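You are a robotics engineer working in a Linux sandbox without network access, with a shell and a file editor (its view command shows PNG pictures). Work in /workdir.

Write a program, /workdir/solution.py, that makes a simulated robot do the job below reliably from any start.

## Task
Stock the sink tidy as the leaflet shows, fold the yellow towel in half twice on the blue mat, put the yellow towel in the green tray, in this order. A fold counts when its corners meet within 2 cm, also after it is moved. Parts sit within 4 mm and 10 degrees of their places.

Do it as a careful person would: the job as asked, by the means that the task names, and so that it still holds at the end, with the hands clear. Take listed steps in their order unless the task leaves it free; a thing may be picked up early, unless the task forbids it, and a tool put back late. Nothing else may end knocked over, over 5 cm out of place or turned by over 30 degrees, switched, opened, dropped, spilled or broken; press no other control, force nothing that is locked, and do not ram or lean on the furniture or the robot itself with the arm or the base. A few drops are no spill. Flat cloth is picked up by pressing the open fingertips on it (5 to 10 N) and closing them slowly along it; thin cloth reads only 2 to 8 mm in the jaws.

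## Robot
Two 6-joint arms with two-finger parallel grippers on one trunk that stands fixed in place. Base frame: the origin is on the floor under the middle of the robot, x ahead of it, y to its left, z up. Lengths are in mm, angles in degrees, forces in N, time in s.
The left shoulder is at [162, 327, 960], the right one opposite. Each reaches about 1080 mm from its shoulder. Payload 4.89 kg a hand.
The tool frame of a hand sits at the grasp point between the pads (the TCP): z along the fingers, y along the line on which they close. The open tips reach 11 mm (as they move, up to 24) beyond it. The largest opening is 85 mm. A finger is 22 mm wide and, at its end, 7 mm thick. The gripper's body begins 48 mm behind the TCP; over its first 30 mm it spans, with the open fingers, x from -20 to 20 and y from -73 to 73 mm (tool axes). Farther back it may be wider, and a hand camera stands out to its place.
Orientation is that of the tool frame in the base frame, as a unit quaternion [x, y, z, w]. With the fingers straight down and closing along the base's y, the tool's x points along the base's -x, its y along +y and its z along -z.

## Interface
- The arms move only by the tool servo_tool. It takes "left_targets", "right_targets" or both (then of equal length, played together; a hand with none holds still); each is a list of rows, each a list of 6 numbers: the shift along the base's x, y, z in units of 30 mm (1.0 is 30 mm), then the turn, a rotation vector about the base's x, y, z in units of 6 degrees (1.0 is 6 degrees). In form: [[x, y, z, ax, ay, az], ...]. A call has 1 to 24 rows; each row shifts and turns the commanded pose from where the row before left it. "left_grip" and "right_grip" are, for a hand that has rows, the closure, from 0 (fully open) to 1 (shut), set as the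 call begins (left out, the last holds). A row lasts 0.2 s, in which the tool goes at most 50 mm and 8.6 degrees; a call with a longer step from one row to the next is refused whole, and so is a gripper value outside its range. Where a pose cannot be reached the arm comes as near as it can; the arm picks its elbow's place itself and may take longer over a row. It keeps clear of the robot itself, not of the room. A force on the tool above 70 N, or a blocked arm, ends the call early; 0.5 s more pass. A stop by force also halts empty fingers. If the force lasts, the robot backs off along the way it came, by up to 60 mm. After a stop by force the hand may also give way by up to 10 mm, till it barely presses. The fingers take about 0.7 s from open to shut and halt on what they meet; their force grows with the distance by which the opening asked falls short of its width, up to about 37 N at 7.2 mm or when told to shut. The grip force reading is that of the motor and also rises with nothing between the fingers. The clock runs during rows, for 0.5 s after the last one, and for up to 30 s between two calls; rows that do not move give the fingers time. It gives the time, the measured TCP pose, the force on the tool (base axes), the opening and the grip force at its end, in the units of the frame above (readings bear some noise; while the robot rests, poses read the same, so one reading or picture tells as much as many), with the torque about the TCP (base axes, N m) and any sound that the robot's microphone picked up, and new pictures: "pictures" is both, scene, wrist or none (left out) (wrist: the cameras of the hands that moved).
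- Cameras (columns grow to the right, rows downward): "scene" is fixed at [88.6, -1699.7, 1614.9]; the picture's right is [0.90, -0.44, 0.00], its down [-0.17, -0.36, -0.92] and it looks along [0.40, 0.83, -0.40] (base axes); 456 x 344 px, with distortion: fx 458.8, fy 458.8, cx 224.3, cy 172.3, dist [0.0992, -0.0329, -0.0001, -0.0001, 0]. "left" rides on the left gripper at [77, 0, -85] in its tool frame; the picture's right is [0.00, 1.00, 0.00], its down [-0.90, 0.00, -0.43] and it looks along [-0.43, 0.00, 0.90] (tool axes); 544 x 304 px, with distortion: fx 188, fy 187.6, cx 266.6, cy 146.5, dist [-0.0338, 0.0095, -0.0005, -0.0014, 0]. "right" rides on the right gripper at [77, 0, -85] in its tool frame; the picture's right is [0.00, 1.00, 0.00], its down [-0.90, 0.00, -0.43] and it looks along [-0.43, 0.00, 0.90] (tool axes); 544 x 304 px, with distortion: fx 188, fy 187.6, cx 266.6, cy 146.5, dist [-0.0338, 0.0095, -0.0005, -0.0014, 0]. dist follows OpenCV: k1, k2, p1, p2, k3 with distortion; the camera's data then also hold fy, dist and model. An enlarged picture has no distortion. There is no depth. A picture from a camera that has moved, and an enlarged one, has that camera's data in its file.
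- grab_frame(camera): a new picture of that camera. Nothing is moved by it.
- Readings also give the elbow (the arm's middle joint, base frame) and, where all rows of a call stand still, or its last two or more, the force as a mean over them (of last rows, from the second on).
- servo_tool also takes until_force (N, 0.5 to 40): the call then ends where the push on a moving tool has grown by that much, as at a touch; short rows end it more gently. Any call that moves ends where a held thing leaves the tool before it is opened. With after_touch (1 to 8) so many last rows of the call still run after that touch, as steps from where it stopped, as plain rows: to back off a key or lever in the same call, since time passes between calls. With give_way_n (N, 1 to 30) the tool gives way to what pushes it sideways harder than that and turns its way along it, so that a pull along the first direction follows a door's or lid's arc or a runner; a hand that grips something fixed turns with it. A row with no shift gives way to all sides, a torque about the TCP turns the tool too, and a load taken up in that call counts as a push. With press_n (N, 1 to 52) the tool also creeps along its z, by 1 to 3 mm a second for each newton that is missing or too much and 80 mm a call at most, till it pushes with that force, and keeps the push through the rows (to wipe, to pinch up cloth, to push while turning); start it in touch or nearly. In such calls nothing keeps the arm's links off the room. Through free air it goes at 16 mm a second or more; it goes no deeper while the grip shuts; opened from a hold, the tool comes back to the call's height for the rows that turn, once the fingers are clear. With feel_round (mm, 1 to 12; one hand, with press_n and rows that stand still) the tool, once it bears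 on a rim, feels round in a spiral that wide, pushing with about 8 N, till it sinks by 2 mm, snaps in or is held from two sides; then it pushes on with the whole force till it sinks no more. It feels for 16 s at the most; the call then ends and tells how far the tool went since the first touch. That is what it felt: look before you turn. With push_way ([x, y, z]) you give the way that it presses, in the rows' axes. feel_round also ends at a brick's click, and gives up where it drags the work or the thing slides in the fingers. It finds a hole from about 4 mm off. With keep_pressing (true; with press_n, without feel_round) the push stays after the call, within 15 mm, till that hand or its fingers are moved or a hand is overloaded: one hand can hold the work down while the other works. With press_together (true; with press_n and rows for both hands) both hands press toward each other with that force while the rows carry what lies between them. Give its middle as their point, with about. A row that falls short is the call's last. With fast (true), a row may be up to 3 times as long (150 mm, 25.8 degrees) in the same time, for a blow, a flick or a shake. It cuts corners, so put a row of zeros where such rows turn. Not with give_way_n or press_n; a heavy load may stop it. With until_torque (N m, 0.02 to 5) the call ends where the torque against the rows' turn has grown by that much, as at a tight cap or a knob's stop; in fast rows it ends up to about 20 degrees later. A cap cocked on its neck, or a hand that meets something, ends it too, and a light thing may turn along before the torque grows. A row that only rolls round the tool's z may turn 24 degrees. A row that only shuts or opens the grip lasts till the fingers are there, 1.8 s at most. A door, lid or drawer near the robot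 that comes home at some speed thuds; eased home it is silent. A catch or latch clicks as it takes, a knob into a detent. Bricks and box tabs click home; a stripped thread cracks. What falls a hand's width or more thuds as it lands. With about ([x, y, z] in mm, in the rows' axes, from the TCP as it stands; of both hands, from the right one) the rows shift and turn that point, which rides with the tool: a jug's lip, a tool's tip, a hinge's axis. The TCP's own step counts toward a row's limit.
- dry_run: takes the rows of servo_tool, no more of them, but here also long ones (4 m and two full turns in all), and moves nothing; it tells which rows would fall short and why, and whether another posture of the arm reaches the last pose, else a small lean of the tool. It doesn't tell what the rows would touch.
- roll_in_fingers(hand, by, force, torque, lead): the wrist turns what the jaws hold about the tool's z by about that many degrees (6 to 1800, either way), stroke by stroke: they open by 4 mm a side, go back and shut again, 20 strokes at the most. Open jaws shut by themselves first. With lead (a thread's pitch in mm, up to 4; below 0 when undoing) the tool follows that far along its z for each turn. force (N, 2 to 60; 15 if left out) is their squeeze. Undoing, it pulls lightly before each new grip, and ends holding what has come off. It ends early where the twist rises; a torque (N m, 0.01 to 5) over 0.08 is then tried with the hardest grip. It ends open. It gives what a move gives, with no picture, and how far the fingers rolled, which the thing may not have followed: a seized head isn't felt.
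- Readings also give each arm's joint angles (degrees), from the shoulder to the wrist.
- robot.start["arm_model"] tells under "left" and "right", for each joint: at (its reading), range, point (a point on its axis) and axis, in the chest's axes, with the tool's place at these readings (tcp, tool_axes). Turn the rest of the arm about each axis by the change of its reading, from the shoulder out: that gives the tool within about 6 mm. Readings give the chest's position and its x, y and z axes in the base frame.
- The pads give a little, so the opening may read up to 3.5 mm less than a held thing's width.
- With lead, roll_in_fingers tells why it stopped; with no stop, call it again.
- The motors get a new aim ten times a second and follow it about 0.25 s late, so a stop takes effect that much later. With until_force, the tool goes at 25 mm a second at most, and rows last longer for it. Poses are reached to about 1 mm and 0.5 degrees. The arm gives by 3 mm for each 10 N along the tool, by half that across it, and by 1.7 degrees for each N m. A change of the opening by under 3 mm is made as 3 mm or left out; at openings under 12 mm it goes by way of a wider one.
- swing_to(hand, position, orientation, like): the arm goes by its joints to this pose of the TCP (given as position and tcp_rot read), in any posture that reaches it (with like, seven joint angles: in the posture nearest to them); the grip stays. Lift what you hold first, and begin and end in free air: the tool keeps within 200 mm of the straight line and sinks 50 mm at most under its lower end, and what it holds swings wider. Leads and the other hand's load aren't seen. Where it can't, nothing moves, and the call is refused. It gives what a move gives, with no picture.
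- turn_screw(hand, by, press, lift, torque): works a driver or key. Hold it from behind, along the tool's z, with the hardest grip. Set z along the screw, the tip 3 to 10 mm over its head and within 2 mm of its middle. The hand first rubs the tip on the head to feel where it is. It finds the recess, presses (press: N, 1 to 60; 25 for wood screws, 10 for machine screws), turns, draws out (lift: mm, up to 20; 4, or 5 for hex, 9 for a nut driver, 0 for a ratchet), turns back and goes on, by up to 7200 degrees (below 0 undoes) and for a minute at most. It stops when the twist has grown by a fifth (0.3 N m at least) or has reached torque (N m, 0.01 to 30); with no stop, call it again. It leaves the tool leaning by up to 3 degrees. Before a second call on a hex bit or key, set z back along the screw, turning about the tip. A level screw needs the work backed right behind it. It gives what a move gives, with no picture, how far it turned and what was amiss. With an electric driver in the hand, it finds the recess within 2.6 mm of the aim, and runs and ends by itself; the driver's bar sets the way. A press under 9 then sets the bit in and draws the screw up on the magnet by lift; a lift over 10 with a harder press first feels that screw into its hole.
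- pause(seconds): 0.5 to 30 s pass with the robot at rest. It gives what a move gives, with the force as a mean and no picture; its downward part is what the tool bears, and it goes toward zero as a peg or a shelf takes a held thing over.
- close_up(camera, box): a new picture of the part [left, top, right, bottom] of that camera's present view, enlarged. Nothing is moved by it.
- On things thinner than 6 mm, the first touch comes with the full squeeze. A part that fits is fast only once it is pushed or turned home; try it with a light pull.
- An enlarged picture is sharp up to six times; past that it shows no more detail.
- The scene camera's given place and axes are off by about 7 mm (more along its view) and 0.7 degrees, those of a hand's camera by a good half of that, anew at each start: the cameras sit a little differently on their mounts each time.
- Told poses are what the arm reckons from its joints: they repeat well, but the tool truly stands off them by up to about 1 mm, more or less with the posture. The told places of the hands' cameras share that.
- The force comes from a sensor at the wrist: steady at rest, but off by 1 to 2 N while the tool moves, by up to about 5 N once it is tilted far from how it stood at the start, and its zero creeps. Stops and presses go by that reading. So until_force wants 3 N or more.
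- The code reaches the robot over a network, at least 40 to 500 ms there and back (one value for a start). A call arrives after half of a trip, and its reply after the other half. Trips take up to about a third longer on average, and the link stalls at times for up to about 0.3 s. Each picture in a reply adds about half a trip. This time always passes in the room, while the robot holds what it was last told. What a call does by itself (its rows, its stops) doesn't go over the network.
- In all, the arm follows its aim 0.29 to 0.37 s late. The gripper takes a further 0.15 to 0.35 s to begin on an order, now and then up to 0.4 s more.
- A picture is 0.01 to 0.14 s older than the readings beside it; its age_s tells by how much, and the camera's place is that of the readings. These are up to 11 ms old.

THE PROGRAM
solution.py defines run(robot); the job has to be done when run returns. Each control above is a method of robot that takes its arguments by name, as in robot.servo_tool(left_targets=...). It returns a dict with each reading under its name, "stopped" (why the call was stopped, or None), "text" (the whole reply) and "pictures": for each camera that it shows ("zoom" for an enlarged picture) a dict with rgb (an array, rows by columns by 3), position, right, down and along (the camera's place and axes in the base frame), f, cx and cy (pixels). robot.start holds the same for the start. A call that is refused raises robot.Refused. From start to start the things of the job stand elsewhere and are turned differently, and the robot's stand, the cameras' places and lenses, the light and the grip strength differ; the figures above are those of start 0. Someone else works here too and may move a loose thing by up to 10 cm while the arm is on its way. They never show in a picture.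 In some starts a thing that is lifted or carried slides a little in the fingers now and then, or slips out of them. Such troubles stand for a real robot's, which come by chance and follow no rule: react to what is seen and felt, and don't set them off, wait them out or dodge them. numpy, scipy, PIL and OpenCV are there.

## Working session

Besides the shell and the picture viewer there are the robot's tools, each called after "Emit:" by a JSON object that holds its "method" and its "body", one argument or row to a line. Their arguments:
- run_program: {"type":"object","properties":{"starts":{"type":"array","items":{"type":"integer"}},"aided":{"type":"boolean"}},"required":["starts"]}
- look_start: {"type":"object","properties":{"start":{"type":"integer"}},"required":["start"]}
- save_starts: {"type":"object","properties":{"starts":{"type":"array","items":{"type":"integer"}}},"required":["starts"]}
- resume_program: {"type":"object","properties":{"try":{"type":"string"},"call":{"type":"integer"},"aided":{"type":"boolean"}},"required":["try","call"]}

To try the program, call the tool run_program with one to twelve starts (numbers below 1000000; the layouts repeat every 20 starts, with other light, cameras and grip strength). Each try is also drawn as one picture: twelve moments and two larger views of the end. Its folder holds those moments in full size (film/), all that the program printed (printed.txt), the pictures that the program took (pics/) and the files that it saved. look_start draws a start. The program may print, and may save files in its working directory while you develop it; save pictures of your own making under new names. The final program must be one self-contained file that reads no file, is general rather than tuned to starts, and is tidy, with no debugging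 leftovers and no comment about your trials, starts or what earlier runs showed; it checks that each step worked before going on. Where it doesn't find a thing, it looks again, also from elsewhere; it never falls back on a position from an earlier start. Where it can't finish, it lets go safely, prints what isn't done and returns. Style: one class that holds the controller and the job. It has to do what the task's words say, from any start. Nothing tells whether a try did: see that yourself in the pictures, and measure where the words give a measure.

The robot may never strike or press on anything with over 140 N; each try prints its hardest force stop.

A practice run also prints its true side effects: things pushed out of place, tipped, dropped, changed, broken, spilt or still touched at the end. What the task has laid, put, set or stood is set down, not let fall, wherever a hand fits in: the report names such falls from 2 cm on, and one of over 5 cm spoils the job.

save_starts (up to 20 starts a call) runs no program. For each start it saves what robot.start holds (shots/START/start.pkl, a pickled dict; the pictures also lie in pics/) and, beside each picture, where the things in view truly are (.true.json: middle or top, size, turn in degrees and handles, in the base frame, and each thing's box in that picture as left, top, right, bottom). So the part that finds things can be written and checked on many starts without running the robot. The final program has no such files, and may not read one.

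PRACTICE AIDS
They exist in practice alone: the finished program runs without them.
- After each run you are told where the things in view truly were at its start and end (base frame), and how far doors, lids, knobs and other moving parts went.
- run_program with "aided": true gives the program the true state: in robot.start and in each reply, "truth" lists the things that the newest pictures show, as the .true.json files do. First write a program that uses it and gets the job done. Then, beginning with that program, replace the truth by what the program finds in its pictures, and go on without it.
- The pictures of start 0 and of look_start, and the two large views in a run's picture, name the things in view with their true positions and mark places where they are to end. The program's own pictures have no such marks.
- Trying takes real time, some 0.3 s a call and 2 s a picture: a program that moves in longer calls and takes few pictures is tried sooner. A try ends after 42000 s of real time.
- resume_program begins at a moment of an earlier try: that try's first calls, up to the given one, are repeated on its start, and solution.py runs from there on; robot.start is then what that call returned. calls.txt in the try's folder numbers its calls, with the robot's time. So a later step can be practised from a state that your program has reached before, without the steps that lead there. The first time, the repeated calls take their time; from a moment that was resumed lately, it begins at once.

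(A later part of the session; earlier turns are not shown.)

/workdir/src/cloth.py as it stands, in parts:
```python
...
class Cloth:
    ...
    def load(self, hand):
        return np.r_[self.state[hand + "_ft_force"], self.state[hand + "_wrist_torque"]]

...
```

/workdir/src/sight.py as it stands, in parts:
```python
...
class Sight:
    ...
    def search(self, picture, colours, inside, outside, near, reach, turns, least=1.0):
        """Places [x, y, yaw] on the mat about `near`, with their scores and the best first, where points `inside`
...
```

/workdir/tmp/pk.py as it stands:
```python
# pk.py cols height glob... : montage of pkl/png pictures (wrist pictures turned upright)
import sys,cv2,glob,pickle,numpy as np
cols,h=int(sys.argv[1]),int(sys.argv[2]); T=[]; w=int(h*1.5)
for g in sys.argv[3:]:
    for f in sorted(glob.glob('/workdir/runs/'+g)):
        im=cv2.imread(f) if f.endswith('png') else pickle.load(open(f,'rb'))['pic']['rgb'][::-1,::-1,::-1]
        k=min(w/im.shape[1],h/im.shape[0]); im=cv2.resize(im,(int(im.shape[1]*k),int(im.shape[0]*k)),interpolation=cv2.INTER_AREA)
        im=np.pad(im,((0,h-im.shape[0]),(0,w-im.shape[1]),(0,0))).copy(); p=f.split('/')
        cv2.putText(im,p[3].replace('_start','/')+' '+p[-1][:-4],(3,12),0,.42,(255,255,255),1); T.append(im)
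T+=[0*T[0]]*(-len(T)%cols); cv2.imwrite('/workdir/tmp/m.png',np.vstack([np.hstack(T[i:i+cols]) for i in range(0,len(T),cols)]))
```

View /workdir/tmp/m.png

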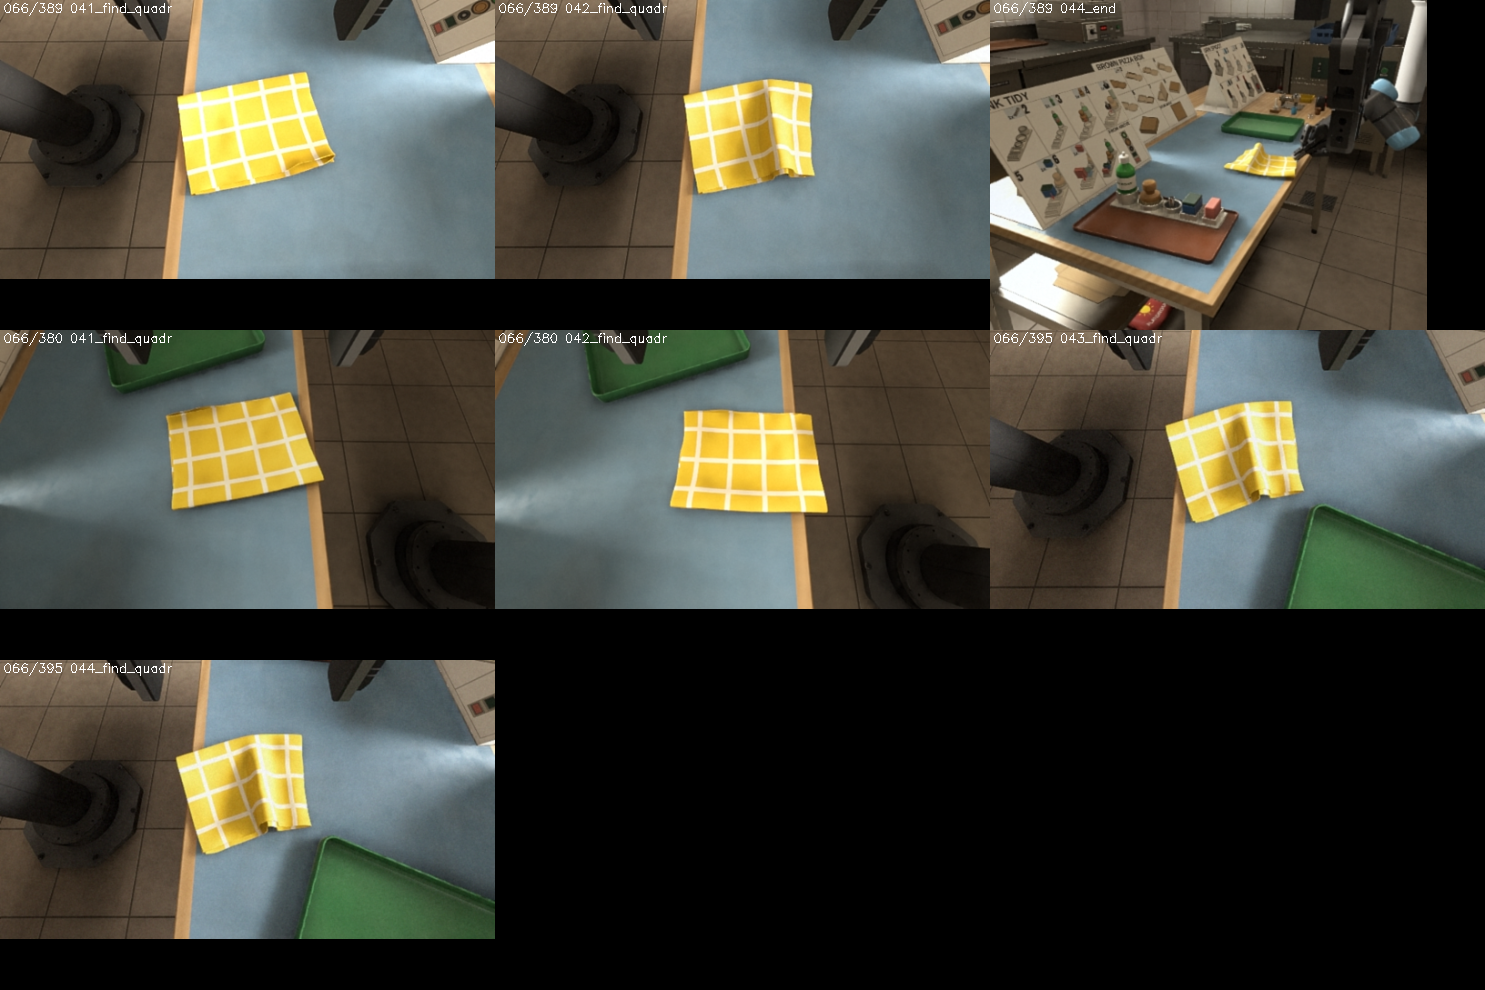

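```bash
cd /workdir; cat dev7.py; grep -n "" runs/066_start389/calls.txt | sed -n '170,186p' | cut -c1-150
```

```text
"""helpers for resumed cloth experiments"""
from dev6 import *
import glob,re,ast
class Res(CLog):
    def restore(s,robot,run,k=-1):
        s.setup(robot); D=pickle.load(open(sorted(glob.glob(f'/workdir/runs/{run}/[0-9]*.pkl'))[k],'rb')); vars(s).update(D['me'])
        for h,m in re.findall(r'mount (\w+) (\[.*?\])',open(f'/workdir/runs/{run}/log.txt').read()): s.mounts[h]=(np.array(ast.literal_eval(m)),0.5)
        if not hasattr(s,'lane'): s.lane=(np.array(ast.literal_eval(re.findall(r'LANE (.*)',open(f'/workdir/runs/{run}/log.txt').read())[0]))-s.origin)@s.aside
        s.wait(0.5); s.robot.start=dict(s.state,pictures={h:robot.grab_frame(camera=h)['pictures'][h] for h in HANDS})
    def zoom(s,tag,p,half=120,cam='scene'):
        if cam=='scene':
            if not hasattr(s,'scene'): s.scene=s.robot.grab_frame(camera='scene')['pictures']['scene']
            u=s.project(s.scene,np.array(p,float)); r=half*s.scene['f']/np.linalg.norm(np.array(p)-s.scene['position'])
            z=s.robot.close_up(camera='scene',box=[int(u[0]-r),int(u[1]-r*.75),int(u[0]+r),int(u[1]+r*.75)])['pictures']['zoom']
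        else: z=Sight.look(s,cam,s.ring(p[2],half)+[*p[:2],0])
        s.k+=1; cv2.imwrite(f'{s.k:03d}_{tag}.png',z['rgb'][:,:,::-1]); c=s.corners()
        if c is not None: s.say('ZOOM',tag,I(s.wf(c)),s.op,'t',s.state['t'],'call',s.calls); print(tag,I(s.wf(c)),s.state['t'],s.calls)
        return c
    def wait(s,t): s.state.update(s.robot.pause(seconds=t))
170:170 318.6 s servo_tool
171:171 321.2 s servo_tool
172:172 324.2 s servo_tool
173:173 328.9 s servo_tool
174:174 332.0 s servo_tool
175:175 332.3 s grab_frame
176:176 335.4 s servo_tool
177:177 335.6 s close_up
178:178 338.3 s servo_tool
179:179 339.8 s servo_tool
180:180 343.1 s servo_tool
181:181 344.8 s servo_tool
182:182 346.9 s servo_tool
183:183 347.2 s close_up
184:184 352.6 s servo_tool
185:185 355.6 s servo_tool
186:186 358.3 s servo_tool
```

```bash
cd /workdir; cat > tmp/jt.py <<'E'
import sys,re,ast,glob,numpy as np
for run in sys.argv[1:]:
  for f in sorted(glob.glob(f'runs/{run}_start*/log.txt')):
    L=open(f).read().split('\n'); out=[]
    for i,l in enumerate(L):
        if l.startswith('QUAD jut_out'):
            q=np.array(ast.literal_eval(l[13:])); sh=[x for x in L[i-3:i] if x.startswith('SHEET')]
            if not sh: continue
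            c=np.array(ast.literal_eval(re.search(r'\[\[.*?\]\]',sh[-1]).group(0))); half=q[0,1]-q[1,1]>220
            b,s=(q[0],q[2]) if half else (q[1],q[3]); e=q[0,:2]-q[1,:2]; e=e/np.linalg.norm(e); a=np.array([-e[1],e[0]])
            r=b[:2]+204*a
            out.append(f"{'H' if half else 'Q'} seen{s.tolist()} rk{np.round(r).astype(int).tolist()} true{(c[[0,3]] if half else c[[1,0]]).tolist()}")
        if l.startswith('SHOT scoop'):
            m=re.search(r'\] (\d+\.\d) (\[.*?\]) t',l); out.append(f"   scoop gap {m.group(1)} at {m.group(2)} n={l.count('(')}" if m else l[:60])
    print(f[5:-8]); print('  '+'\n  '.join(o for o in out if not (o.startswith('Q') and int(re.search(r'seen\[(-?\d+)',o).group(1))>-10)))
E
python3 tmp/jt.py 066 065 | cut -c1-120
```

```text
066_start380
  H seen[-51, 144, 6] rk[-48, 145] true[[-47, 146, -5], [-46, 131, -4]]
     scoop gap 2.6 at [-28, 105, 24] n=2
  Q seen[-47, -140, 4] rk[-46, -138] true[[-41, -127, -8], [-43, -134, 4]]
     scoop gap 4.3 at [5, -108, 28] n=4
066_start381
  H seen[-49, 149, 11] rk[-45, 151] true[[-42, 154, -9], [-42, 136, -6]]
     scoop gap 2.9 at [-27, 112, 25] n=2
  Q seen[-45, -129, 3] rk[-49, -127] true[[-39, -123, -12], [-48, -125, -6]]
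     scoop gap 4.3 at [4, -98, 29] n=4
066_start383
  H seen[-47, 148, 6] rk[-46, 149] true[[-45, 150, -9], [-43, 136, -4]]
     scoop gap 2.4 at [-27, 109, 25] n=2
  Q seen[-44, -141, 4] rk[-45, -137] true[[-43, -128, -5], [-39, -140, 6]]
     scoop gap 4.4 at [5, -109, 29] n=4
066_start385
  H seen[-30, 148, 22] rk[-45, 147] true[[-43, 147, -5], [-39, 132, -1]]
  H seen[-28, 149, 18] rk[-45, 146] true[[-43, 147, -5], [-39, 132, -1]]
     scoop gap 0.0 at [-38, 105, 25] n=1
066_start386
  H seen[-61, 145, 12] rk[-56, 148] true[[-45, 147, -12], [-46, 135, -10]]
     scoop gap 1.7 at [-38, 107, 25] n=2
  Q seen[-42, -134, 3] rk[-42, -131] true[[-39, -129, -5], [-37, -129, 12]]
     scoop gap 4.4 at [5, -97, 29] n=4
066_start387
  H seen[-55, 145, 11] rk[-52, 145] true[[-46, 145, -13], [-46, 133, -8]]
     scoop gap 2.9 at [-33, 107, 24] n=2
  Q seen[-50, -136, 6] rk[-51, -134] true[[-41, -129, -10], [-49, -131, -2]]
     scoop gap 3.8 at [5, -104, 28] n=4
066_start388
  H seen[-56, 139, 16] rk[-53, 146] true[[-46, 150, -20], [-49, 135, -15]]
     scoop gap 2.4 at [-32, 101, 25] n=2
  Q seen[-40, -137, 3] rk[-42, -134] true[[-39, -125, -8], [-40, -133, 6]]
     scoop gap 4.1 at [5, -104, 29] n=4
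066_start389
  H seen[-52, 150, 12] rk[-48, 153] true[[-48, 147, -13], [-46, 134, -9]]
     scoop gap 2.7 at [-29, 113, 25] n=2
     scoop gap 0.0 at [7, -89, 29] n=0
066_start391
  H seen[-41, 129, 6] rk[-38, 131] true[[-36, 125, -2], [-36, 108, -1]]
     scoop gap 2.4 at [-20, 91, 25] n=2
  Q seen[-36, -150, 4] rk[-39, -146] true[[-32, -147, -2], [-36, -147, 7]]
  Q seen[-40, -148, 8] rk[-50, -144] true[[-38, -145, -11], [-44, -145, -3]]
     scoop gap 4.1 at [-2, -110, 29] n=4
066_start393
  H seen[-48, 152, 10] rk[-48, 156] true[[-48, 152, -13], [-45, 141, -8]]
     scoop gap 2.7 at [-26, 114, 24] n=2
  Q seen[-37, -130, 3] rk[-40, -130] true[[-35, -132, -8], [-44, -129, -4]]
     scoop gap 4.6 at [6, -93, 28] n=4
066_start395
  H seen[-50, 141, 10] rk[-48, 140] true[[-45, 145, -8], [-45, 133, -6]]
     scoop gap 2.3 at [-28, 102, 24] n=2
     scoop gap 0.0 at [2, -102, 29] n=0
066_start398
  H seen[-50, 149, 9] rk[-48, 149] true[[-43, 151, -8], [-46, 137, -1]]
     scoop gap 2.7 at [-28, 110, 25] n=2
  Q seen[-43, -133, 3] rk[-41, -134] true[[-39, -127, -5], [-43, -129, 5]]
     scoop gap 4.6 at [6, -102, 29] n=4
065_start362
  H seen[-54, 146, 20] rk[-51, 147] true[[-46, 144, -20], [-46, 138, -17]]
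     scoop gap 2.4 at [-32, 108, 24] n=2
  Q seen[-42, -134, 2] rk[-50, -128] true[[-39, -134, -12], [-46, -130, -5]]
     scoop gap 4.4 at [4, -100, 29] n=4
065_start363
  H seen[-47, 147, 10] rk[-43, 149] true[[-41, 147, -7], [-42, 131, -4]]
     scoop gap 2.4 at [-27, 108, 25] n=2
  Q seen[-10, -157, 3] rk[-7, -157] true[[-5, -152, 0], [-3, -155, 10]]
  Q seen[-41, -147, 3] rk[-43, -145] true[[-37, -142, -5], [-38, -145, 3]]
     scoop gap 4.4 at [5, -113, 29] n=4
065_start364
  H seen[-55, 146, 11] rk[-51, 147] true[[-45, 147, -9], [-48, 128, -6]]
     scoop gap 2.5 at [-33, 107, 25] n=2
  Q seen[-40, -149, 4] rk[-39, -146] true[[-30, -142, 0], [-32, -142, 13]]
     scoop gap 3.6 at [6, -116, 28] n=4
065_start365
  
065_start366
  H seen[-49, 142, 9] rk[-46, 144] true[[-42, 147, -8], [-43, 135, -3]]
     scoop gap 2.3 at [-27, 104, 25] n=2
  Q seen[-35, -136, 3] rk[-41, -136] true[[-35, -129, -10], [-39, -136, 0]]
     scoop gap 4.2 at [6, -100, 28] n=4
065_start368
  
065_start371
  H seen[-48, 146, 14] rk[-45, 149] true[[-46, 146, -12], [-47, 137, -7]]
     scoop gap 2.9 at [-26, 108, 25] n=2
  Q seen[-18, -178, 16] rk[-23, -140] true[[-17, -150, 0], [-25, -157, 5]]
  Q seen[-28, -173, 6] rk[-46, -141] true[[-35, -144, -15], [-44, -150, -19]]
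     scoop gap 4.4 at [-5, -100, 29] n=2
065_start372
  H seen[-49, 147, 13] rk[-45, 147] true[[-39, 146, -12], [-42, 134, -3]]
     scoop gap 2.5 at [-28, 107, 24] n=2
  Q seen[-49, -134, 3] rk[-45, -132] true[[-37, -133, -3], [-44, -133, 9]]
     scoop gap 3.9 at [5, -103, 29] n=4
065_start373
  H seen[-52, 148, 11] rk[-47, 150] true[[-44, 149, -6], [-45, 136, -4]]
     scoop gap 3.2 at [-30, 110, 25] n=2
  Q seen[-37, -140, 5] rk[-40, -137] true[[-36, -137, -9], [-38, -135, 4]]
  Q seen[-39, -137, 8] rk[-48, -136] true[[-40, -135, -18], [-46, -132, -3]]
     scoop gap 4.3 at [0, -98, 28] n=4
065_start375
  
065_start378
  H seen[-45, 155, 8] rk[-39, 157] true[[-35, 154, -4], [-37, 141, -3]]
     scoop gap 2.2 at [-27, 114, 25] n=2
  Q seen[-12, -146, 4] rk[-9, -145] true[[-4, -140, 0], [-5, -140, 10]]
  Q seen[-47, -138, 6] rk[-50, -137] true[[-40, -130, -8], [-45, -130, 1]]
     scoop gap 4.0 at [5, -105, 28] n=4
065_start379
  H seen[-48, 149, 4] rk[-48, 148] true[[-46, 149, -9], [-42, 140, -4]]
     scoop gap 12.5 at [-26, 111, 25] n=2
  Q seen[-48, -146, 9] rk[-46, -145] true[[-38, -129, -12], [-47, -133, -4]]
     scoop gap 3.8 at [6, -113, 28] n=4
```

```bash
cd /workdir; cat > tmp/tr.py <<'E'
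import sys,glob,pickle,numpy as np
for d in sorted(glob.glob(f'runs/{sys.argv[1]}*')):
    last={}; out=[]
    for f in sorted(glob.glob(d+'/[0-9]*.pkl')):
        D=pickle.load(open(f,'rb'))
        for t in D['truth'] or []:
            if 'tray' in t['name'] or 'tidy' in t['name'] or 'mat' in t['name']:
                p=np.array(t.get('top',t.get('centre'))[:2]+[t.get('yaw',0)])
                if t['name'] in last and np.abs(p-last[t['name']][0]).max()>2.5: out.append((t['name'],last[t['name']][1],f.split('/')[-1][:-4],np.round(p-last[t['name']][0]).tolist()))
                last[t['name']]=(p,f.split('/')[-1][:-4])
    print(d[5:],out)
E
python3 tmp/tr.py 066; python3 tmp/tr.py 065; cat runs/066_start38[38]/printed.txt; grep -c stand_up runs/066_start38[38]/log.txt; grep -l "slipped out" runs/0[3-6]*/printed.txt | xargs grep -H "towel slipped" | head
```

```text
066_start380 []
066_start381 []
066_start383 []
066_start385 []
066_start386 [('white sink tidy', '012_taker', '013_calibrater', [4.0, 1.0, -1.0]), ('linen tray', '050_find_quadr', '054_calibrater', [24.0, -43.0, -2.0]), ('green tray', '050_find_quadr', '054_calibrater', [24.0, -43.0, -2.0])]
066_start387 []
066_start388 []
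066_start389 []
066_start391 [('linen tray', '050_sight_taill', '051_find_quadr', [-2.0, -7.0, 2.0]), ('green tray', '050_sight_taill', '051_find_quadr', [-2.0, -7.0, 2.0])]
066_start393 []
066_start395 [('linen tray', '040_fold_twicer', '041_find_trayr', [0.0, -6.0, 1.0]), ('green tray', '038_find_quadr', '041_find_trayr', [0.0, -6.0, 1.0])]
066_start398 [('white sink tidy', '012_taker', '013_calibrater', [3.0, -1.0, -1.0]), ('white sink tidy', '016_take_lyingr', '017_take_lyingr', [0.0, 3.0, 0.0])]
065_start362 []
065_start363 []
065_start364 []
065_start365 []
065_start366 []
065_start368 []
065_start371 []
065_start372 []
065_start373 []
065_start375 []
065_start378 []
065_start379 []
the bottle slipped out of the fingers
the bottle was not gripped
the bottle is no longer where it was
the block is no longer where it was
the bottle slipped out of the fingers
runs/066_start383/log.txt:7
runs/066_start388/log.txt:5
runs/035_start189/printed.txt:    raise Trouble("the towel slipped out of the fingers")
runs/035_start189/printed.txt:motion.Trouble: the towel slipped out of the fingers
runs/035_start195/printed.txt:    raise Trouble("the towel slipped out of the fingers")
runs/035_start195/printed.txt:motion.Trouble: the towel slipped out of the fingers
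runs/036_start209/printed.txt:    raise Trouble("the towel slipped out of the fingers")
runs/036_start209/printed.txt:motion.Trouble: the towel slipped out of the fingers
runs/061_start291/printed.txt:FAIL Trouble('the towel slipped out of the fingers')
```

```bash
cd /workdir; awk '/pic 050_find_quadr/,/pic 054/' runs/066_start386/log.txt | cut -c1-210; grep TRAY runs/066_start386/log.txt; python3 - <<'E'
import pickle,glob
for f in sorted(glob.glob('/workdir/runs/066_start386/05*.pkl')+glob.glob('/workdir/runs/066_start386/04[6-9]*.pkl')):
    D=pickle.load(open(f,'rb')); print(f[-22:],[(t['top'],t['yaw']) for t in D['truth'] if t['name']=='green tray'],D['me']['blocks']['green tray'])
E
python3 tmp/pk.py 3 330 '066_start386/05*'
```

```text
 pic 050_find_quadr call 196
SHEET find_quad [[-37, -129, 12], [-39, -129, -5], [-42, -132, -4], [-25, -128, 12]] 0.26 d12,d03 4 12 spread 24 t 347.8 call 196
QUAD jut_out [[150, 34, 4], [161, -116, 6], [-54, 15, 5], [-42, -134, 3]]
  mv travel 351.9 {'r': [819, -270, 813, 12, -11, 51]} [('r', [61, 108])] ap 411 err [0.7] gap [27.9, 72.5] 
  mv scoop 354.6 {'r': [811, -227, 721, 12, -11, 51]} [('r', [-22, 106])] ap 464 err [0.5] gap [27.9, 72.5] 
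  mv scoop 357.1 {'r': [798, -225, 770, 12, -11, 51]} [('r', [-22, 122])] ap 464 err [0.8] gap [27.9, 72.5] 
  jaws 0 [(4.4, 29.6)]
SHOT scoop [[-11, -108, 46], [-10, -111, 42], [-8, -113, 41], [-2, -115, 39]] [('r', 0, [-7, 2, -25]), ('r', 1, [-10, -1, -23]), ('r', 2, [-13, -1, -21]), ('r', 3, [-16, 1, -15])] 4.4 [5, -97, 29] t 359.5 call 
  mv follow 362.8 {'r': [779, -137, 984, -3, 24, 53]} [('r', [27, 134])] ap 453 err [0.8] gap [27.9, 4.4] 
  mv follow 365.6 {'r': [903, 82, 994, 11, 11, 57]} [('r', [184, 55])] ap 432 err [0.6] gap [27.9, 4.4] 
PEEK put_in_tray_hang [[293, -204, 270], [294, -208, 267], [296, -210, 268], [302, -214, 266]] 0.1
HELD [('r', 0, [-7, 1, -26]), ('r', 1, [-10, -1, -23]), ('r', 2, [-12, 0, -21]), ('r', 3, [-16, 1, -15])] t 365.6 call 204
  mv follow 369.8 {'r': [996, -113, 772, 11, 11, 57]} [('r', [10, 24])] ap 432 err [1.0] gap [27.9, 4.4] 
PEEK put_in_tray_down [[98, -298, 49], [99, -302, 46], [101, -305, 47], [107, -308, 45]] 0.26
HELD [('r', 0, [-7, 1, -26]), ('r', 1, [-10, -2, -23]), ('r', 2, [-13, -1, -21]), ('r', 3, [-16, 0, -15])] t 369.8 call 206
  jaws 22 [(20.8, 0.0)]
  mv follow 373.8 {'r': [1017, -156, 834, 11, 15, 58]} [('r', [19, 22])] ap 462 err [5.4] gap [27.9, 22.5] 
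  mv travel 376.4 {'r': [889, -69, 1000, 0, 11, 5]} [('r', [46, 21])] ap 419 err [1.0] gap [27.9, 85.3] 
 pic 054_calibrater call 210
TRAY [([5, -2], 0.7, [273, 209]), ([-1, -2], -0.0, [271, 208])]Traceback (most recent call last):
  File "<stdin>", line 3, in <module>
KeyError: 'top'
```

View /workdir/tmp/m.png

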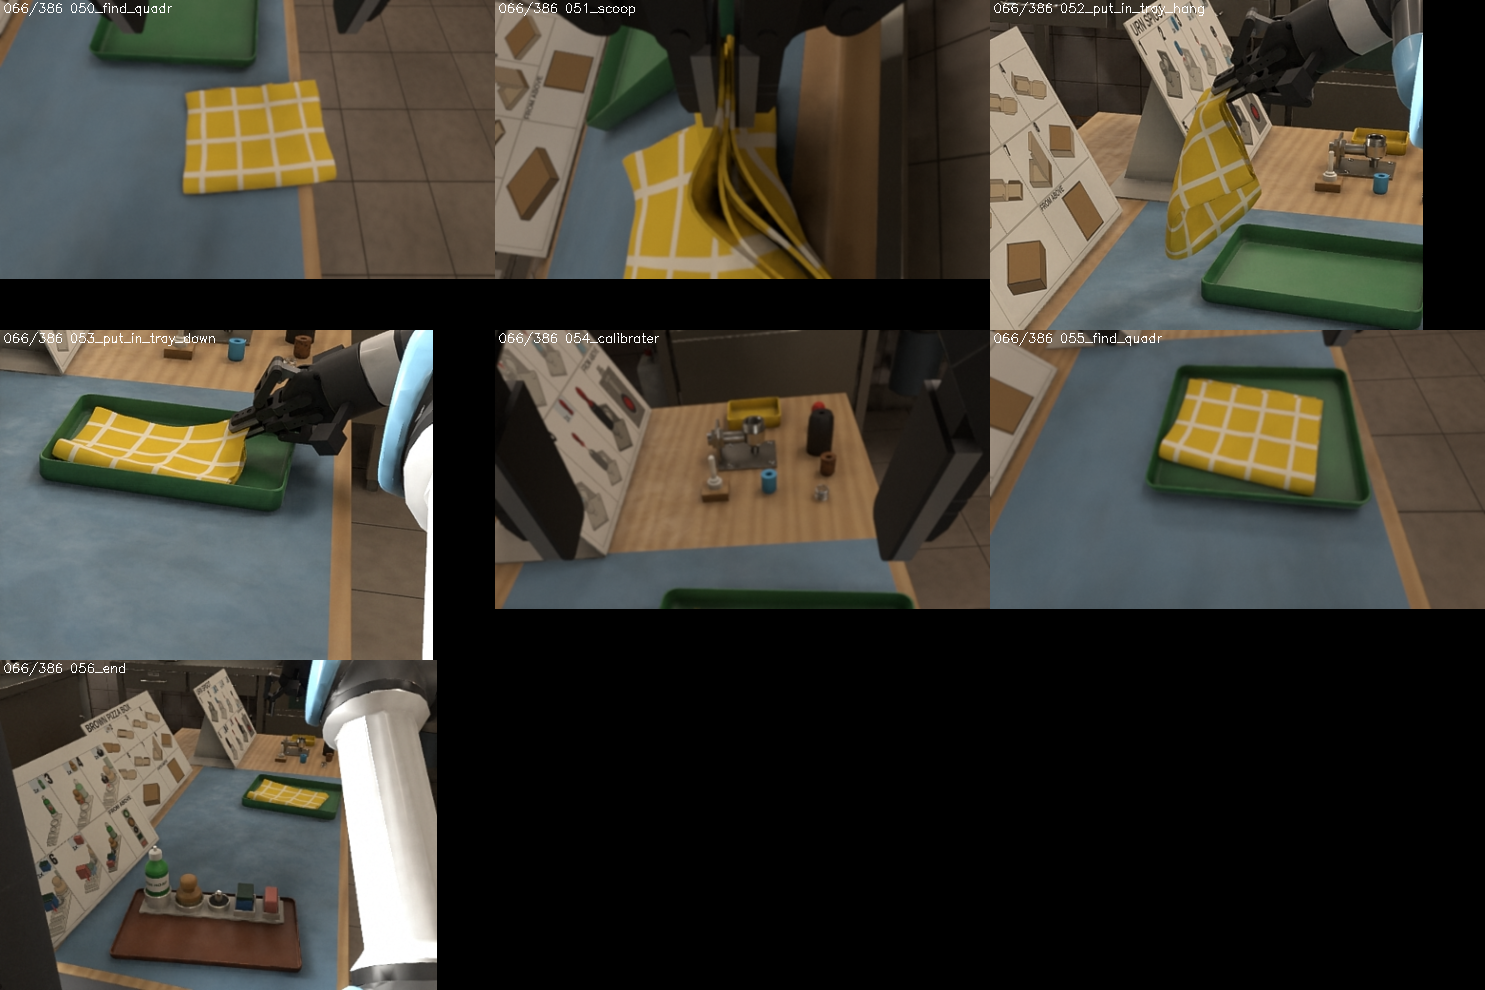

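```bash
cd /workdir; cp src/cloth.py tmp/cloth_N5.py; cp src/job.py tmp/job_N5.py; cat tmp/ed.py; cat tmp/fake3.py | head -70; sed -n 240,249p src/cloth.py; cat tmp/car.py
```

```text
import re
class Ed:
    def __init__(e,f): e.f=f; e.s=open(f).read()
    def rep(e,a,b,n=1):
        assert e.s.count(a)==n,(e.s.count(a),a); e.s=e.s.replace(a,b); return e
    def method(e,name,new):
        m=re.search(r'    def '+name+r'\(.*?(?=\n    (?:def |@static)|\Z)',e.s,re.S); e.s=e.s[:m.start()]+new.strip('\n')+'\n'+e.s[m.end():]; return e
    def save(e): open(e.f,'w').write(e.s)
# kinematic check of the cloth pipeline
import sys; sys.path[:0]=['/workdir','/workdir/src']
from cloth import *
import pickle,os
LAY=pickle.load(open('/workdir/tmp/layouts.pkl','rb'))
I=lambda a: np.round(a).astype(int).tolist()
class F(Motion,Sight,Cloth):
    def __init__(s,n,var=0):
        L=s.L=LAY[n]; s.var=var; short=n in(3,6,18); t=L['white sink tidy']; c=np.array(t['centre'][:2]); side=-s.heading(t['yaw']); g=L['linen tray']
        s.C=np.array(L['yellow towel']['own_corners'])
        s.back=np.array([0,1.]) if short else np.array([1.,0]); s.aside=np.array([-s.back[1],s.back[0]]); s.origin=np.array([715,-230.]) if short else np.array([620,L['yellow towel']['centre'][1]+13])
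        s.blocks={'brown tray':(c+side*50,t['yaw'],(190,330),752),'tidy':(c,t['yaw'],(64,282),766),'soap':(c-s.heading(t['yaw']+90)*88,t['yaw'],(48,80),793),'brush':(c+s.heading(t['yaw']+90)*46,t['yaw'],(47,47),812),'bottle':(c+s.heading(t['yaw']+90)*110,t['yaw'],(46,46),880),'green tray':(np.array(g['top'][:2]),g['yaw']+90,(272,207),768)}
        for k,(d,h) in enumerate(((425,60),(450,120),(480,190),(510,270))): s.blocks[k]=(s.origin+s.back*(d+150),s.bearing(s.back),(300,1200),TABLE+h)
        s.Q={h:s.pose((430,470*SIDE[h]),1090) for h in HANDS}; s.state={h+k:v for h in HANDS for k,v in (('_finger_gap',4.5),('_grasp_force',30),('_ft_force',[0,0,0]),('_wrist_torque',[0,0,0]))}; s.mounts={h:(0,1) for h in HANDS}; s.bad=[]; s.t=0; s.nc=0; s.no=0; s.all=[]
    def where(s,h): return s.Q[h].copy()
    def servo(s,**k):
        s.t+=0.8+0.2*max(len(v) for v in k.values() if isinstance(v,list))
        for h in HANDS:
            if h+'_targets' in k:
                r=np.sum(k[h+'_targets'],0); s.Q[h]=s.Q[h]+[*(r[:3]*30+TIP*np.radians(6)*np.array([-r[4],r[3],0])),0,-r[4]*6,r[3]*6]
                s.state[h+'_ft_force']=[0,0,10*('press_n' in k)]
        return {'stopped':None}
    def move(s,ways,step=46,gap=None,rest=0,until_force=None,**k):
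        if until_force: ways={h:[s.Q[h]+(w[0]-s.Q[h])*.55] for h,w in ways.items()}
        P=s.spread(ways,step); n=len(next(iter(P.values()))); g=gap if gap is not None else 4 if sys._getframe(2).f_code.co_name=='glide' else 30; s.t+=0.2*(n+rest)+0.6
        w=[(h[0],I([x.min() for x in s.room(h,P[h],g)])) for h in P]; ap=s.apart(*[P[h] if h in P else np.repeat(s.where(h)[None],n,0) for h in HANDS],g).min()
        f=sys._getframe(1); who=[]
        while f.f_code.co_name not in('fold_towel','<module>'): who.append(f.f_code.co_name); f=f.f_back
        why=[]
        for h in P:
            B,R,_=s.arm(h,P[h],g); keep=s.blocks
            for k in keep:
                s.blocks={k:keep[k]}; d=(s.distance(B[:,:-10])-R[:-10]).min(0)
                if d.min()<3: why.append((h[0],k,int(d.argmin())))
            s.blocks=keep
        rec=('/'.join(who[::-1][-3:]),{h[0]:I(ways[h][-1]) for h in ways},[x[1] for x in w],round(ap),why); s.all.append(rec)
        if (min(min(x[1]) for x in w)<3 and not(who[0]=='scoop' and not why and w[0][1][1]>3)) or ap<5: s.bad.append(rec)
        for h in ways: s.Q[h]=np.array(ways[h][-1]); s.state[h+'_ft_force']=[0,0,0]
    def look(s,*a,**k): return None
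    def calibrate(s,h): pass
    variant=eval(os.environ.get('V','0,56'))
    def snap(s,*a): return (0,0),1
    def margin(s,*a): return 0
    def check_fold(s,*a): pass
    def look_down(s,*a): return None
    def find_corners(s,p,m,half):
        b=s.bearing(s.back); return [(1.7,np.r_[s.C[1,:2],b+161,b+249])]
    def tips_of(s,*a): return [(s.C[0,:2],s.bearing(s.back)+4,60)] 
    def shove(s,hand,a,b):
        super().shove(hand,a,b); c,n=s.heading(-int(os.environ.get('R',4))); u=s.unit(b-a); s.P=(s.P-a-17*u)@np.array([[c,n],[-n,c]])+b+3*u
    def find_lane(s,*a):
        super().find_lane(*a); s.lanes=getattr(s,'lanes',[])+[I(s.spot(140))]
    def plan_carry(s,*a):
        r=super().plan_carry(*a); B,R,_=s.arm('right',r[2]+[0,0,28,0,0,0],22); s.plan=(I(r[2]),'way',round(s.bearing(r[3])),'lean',round(np.hypot(*r[2][4:])),'scoop',round(s.bearing(r[0][-1,4:])-s.bearing(s.back)),'low',round((B[0,:,2]-R-FOOT)[[2,3,*range(6,len(R))]].min())); return r

    def sight_tail(s,tail,way): return {h:p+way for h,p in tail.items()},0
    def find_outlines(s,hand,m,reach,whole=0):
        f=sys._getframe(2); who=f.f_code.co_name; s.no+=1
        box=lambda lo,hi,r,l: np.array([s.spot(*p) for p in ((lo,r),(lo,l),(hi,l),(hi,r))])
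        if who=='flatten':
            s.nc+=1; s.P=box(0,225,-145,145) if s.nc>1 or not s.var else box(0,225,-145,115)
            if s.nc==2: s.P=box(70,300,-145,145)
        elif who=='jut_out' and f.f_locals['_']==0 if who=='jut_out' and isinstance(f.f_locals.get('_'),int) else False:
            c,n=s.heading(SLANT); s.P=np.array([s.spot(*p) for p in np.array([(0,-145),(0,145*(f.f_locals['side']>0)),(200,145*(f.f_locals['side']>0)),(200,-145)])@np.array([[c,n],[-n,c]])+[BRINK-JUT+145*n,0]])
        elif who!='jut_out': s.P=box(0,200,0,140)
        r=s.lines(s.P[[0,1,2,3,0]],pitch=1)[0]
        if who=='jut_out': s.clear=getattr(s,'clear',[])+[round(s.distance(np.c_[r,np.full(len(r),742)]).min())]
        return [r]

    pass
    def hover(self, grips, kind, flip=False):
        """Brings the hands above their grips, to look from close by. Returns their yaws."""
        opening = kind[1]
        poses = self.fit({hand: (q + [0, 0, 80, 0, 0, 0], None) for hand, q in self.pinch_poses(grips, kind, flip).items()}, opening)
        for hand in sorted(poses, key=lambda hand: np.linalg.norm((self.where(hand) - poses[hand])[:2])):
            self.travel(hand, poses[hand], opening)
        return {hand: q[3] for hand, q in poses.items()}

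    def glide(self, poses, way, path, **options):
        """Moves the hands together through places (ahead along `way`, up) counted from these poses."""
# carry analysis: offsets of c2,c3,c0 from c1 in the quarter's own frame (a = toward crease 1, b = toward crease 2)
import sys,re,ast,glob,numpy as np
for run in sys.argv[1:]:
  for d in sorted(glob.glob(f'/workdir/runs/{run}*')):
    L=open(d+'/log.txt').read().split('\n'); k=[i for i,l in enumerate(L) if l.startswith('TRAY')]
    if not k: continue
    print('==',d[14:]); ax=None; 
    for i,l in enumerate(L[k[0]:],k[0]):
        m=re.match(r'(SHEET \w+|PEEK \w+|SHOT \w+) (\[\[.*?\]\])(.*)',l)
        if l.startswith('HELD'): print('      held',re.sub(r"\('[lr]', ",'(',l[5:]).split(' t ')[0])
        if not m: continue
        C=np.array(ast.literal_eval(m[2]))*1.; D=np.linalg.norm(C[:,None]-C,axis=2)
        if m[1].startswith('SHEET'):
            Q=np.array(ast.literal_eval(next(x for x in L[i:] if x.startswith('QUAD')).split(' ',2)[2]))[:,:2]*1.
            j=np.linalg.norm(Q-C[1,:2],axis=1).argmin(); far=Q[3-j]; e=[far-Q[x] for x in range(4) if x not in(j,3-j)]; e.sort(key=lambda v:-np.linalg.norm(v))
            ax=np.array([v/np.linalg.norm(v) for v in e]); ln=[round(np.linalg.norm(v)) for v in e]
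            print('   quad c1',C[1].astype(int).tolist(),ln,'c2,c3,c0',[np.r_[ax@(C[x]-C[1])[:2],(C[x]-C[1])[2]].round().astype(int).tolist() for x in(2,3,0)],'spread',round(D.max()))
        elif m[1].startswith('SHOT'): print('      shot',re.sub(r"\('[lr]', ",'(',m[3]).split(' t ')[0])
```

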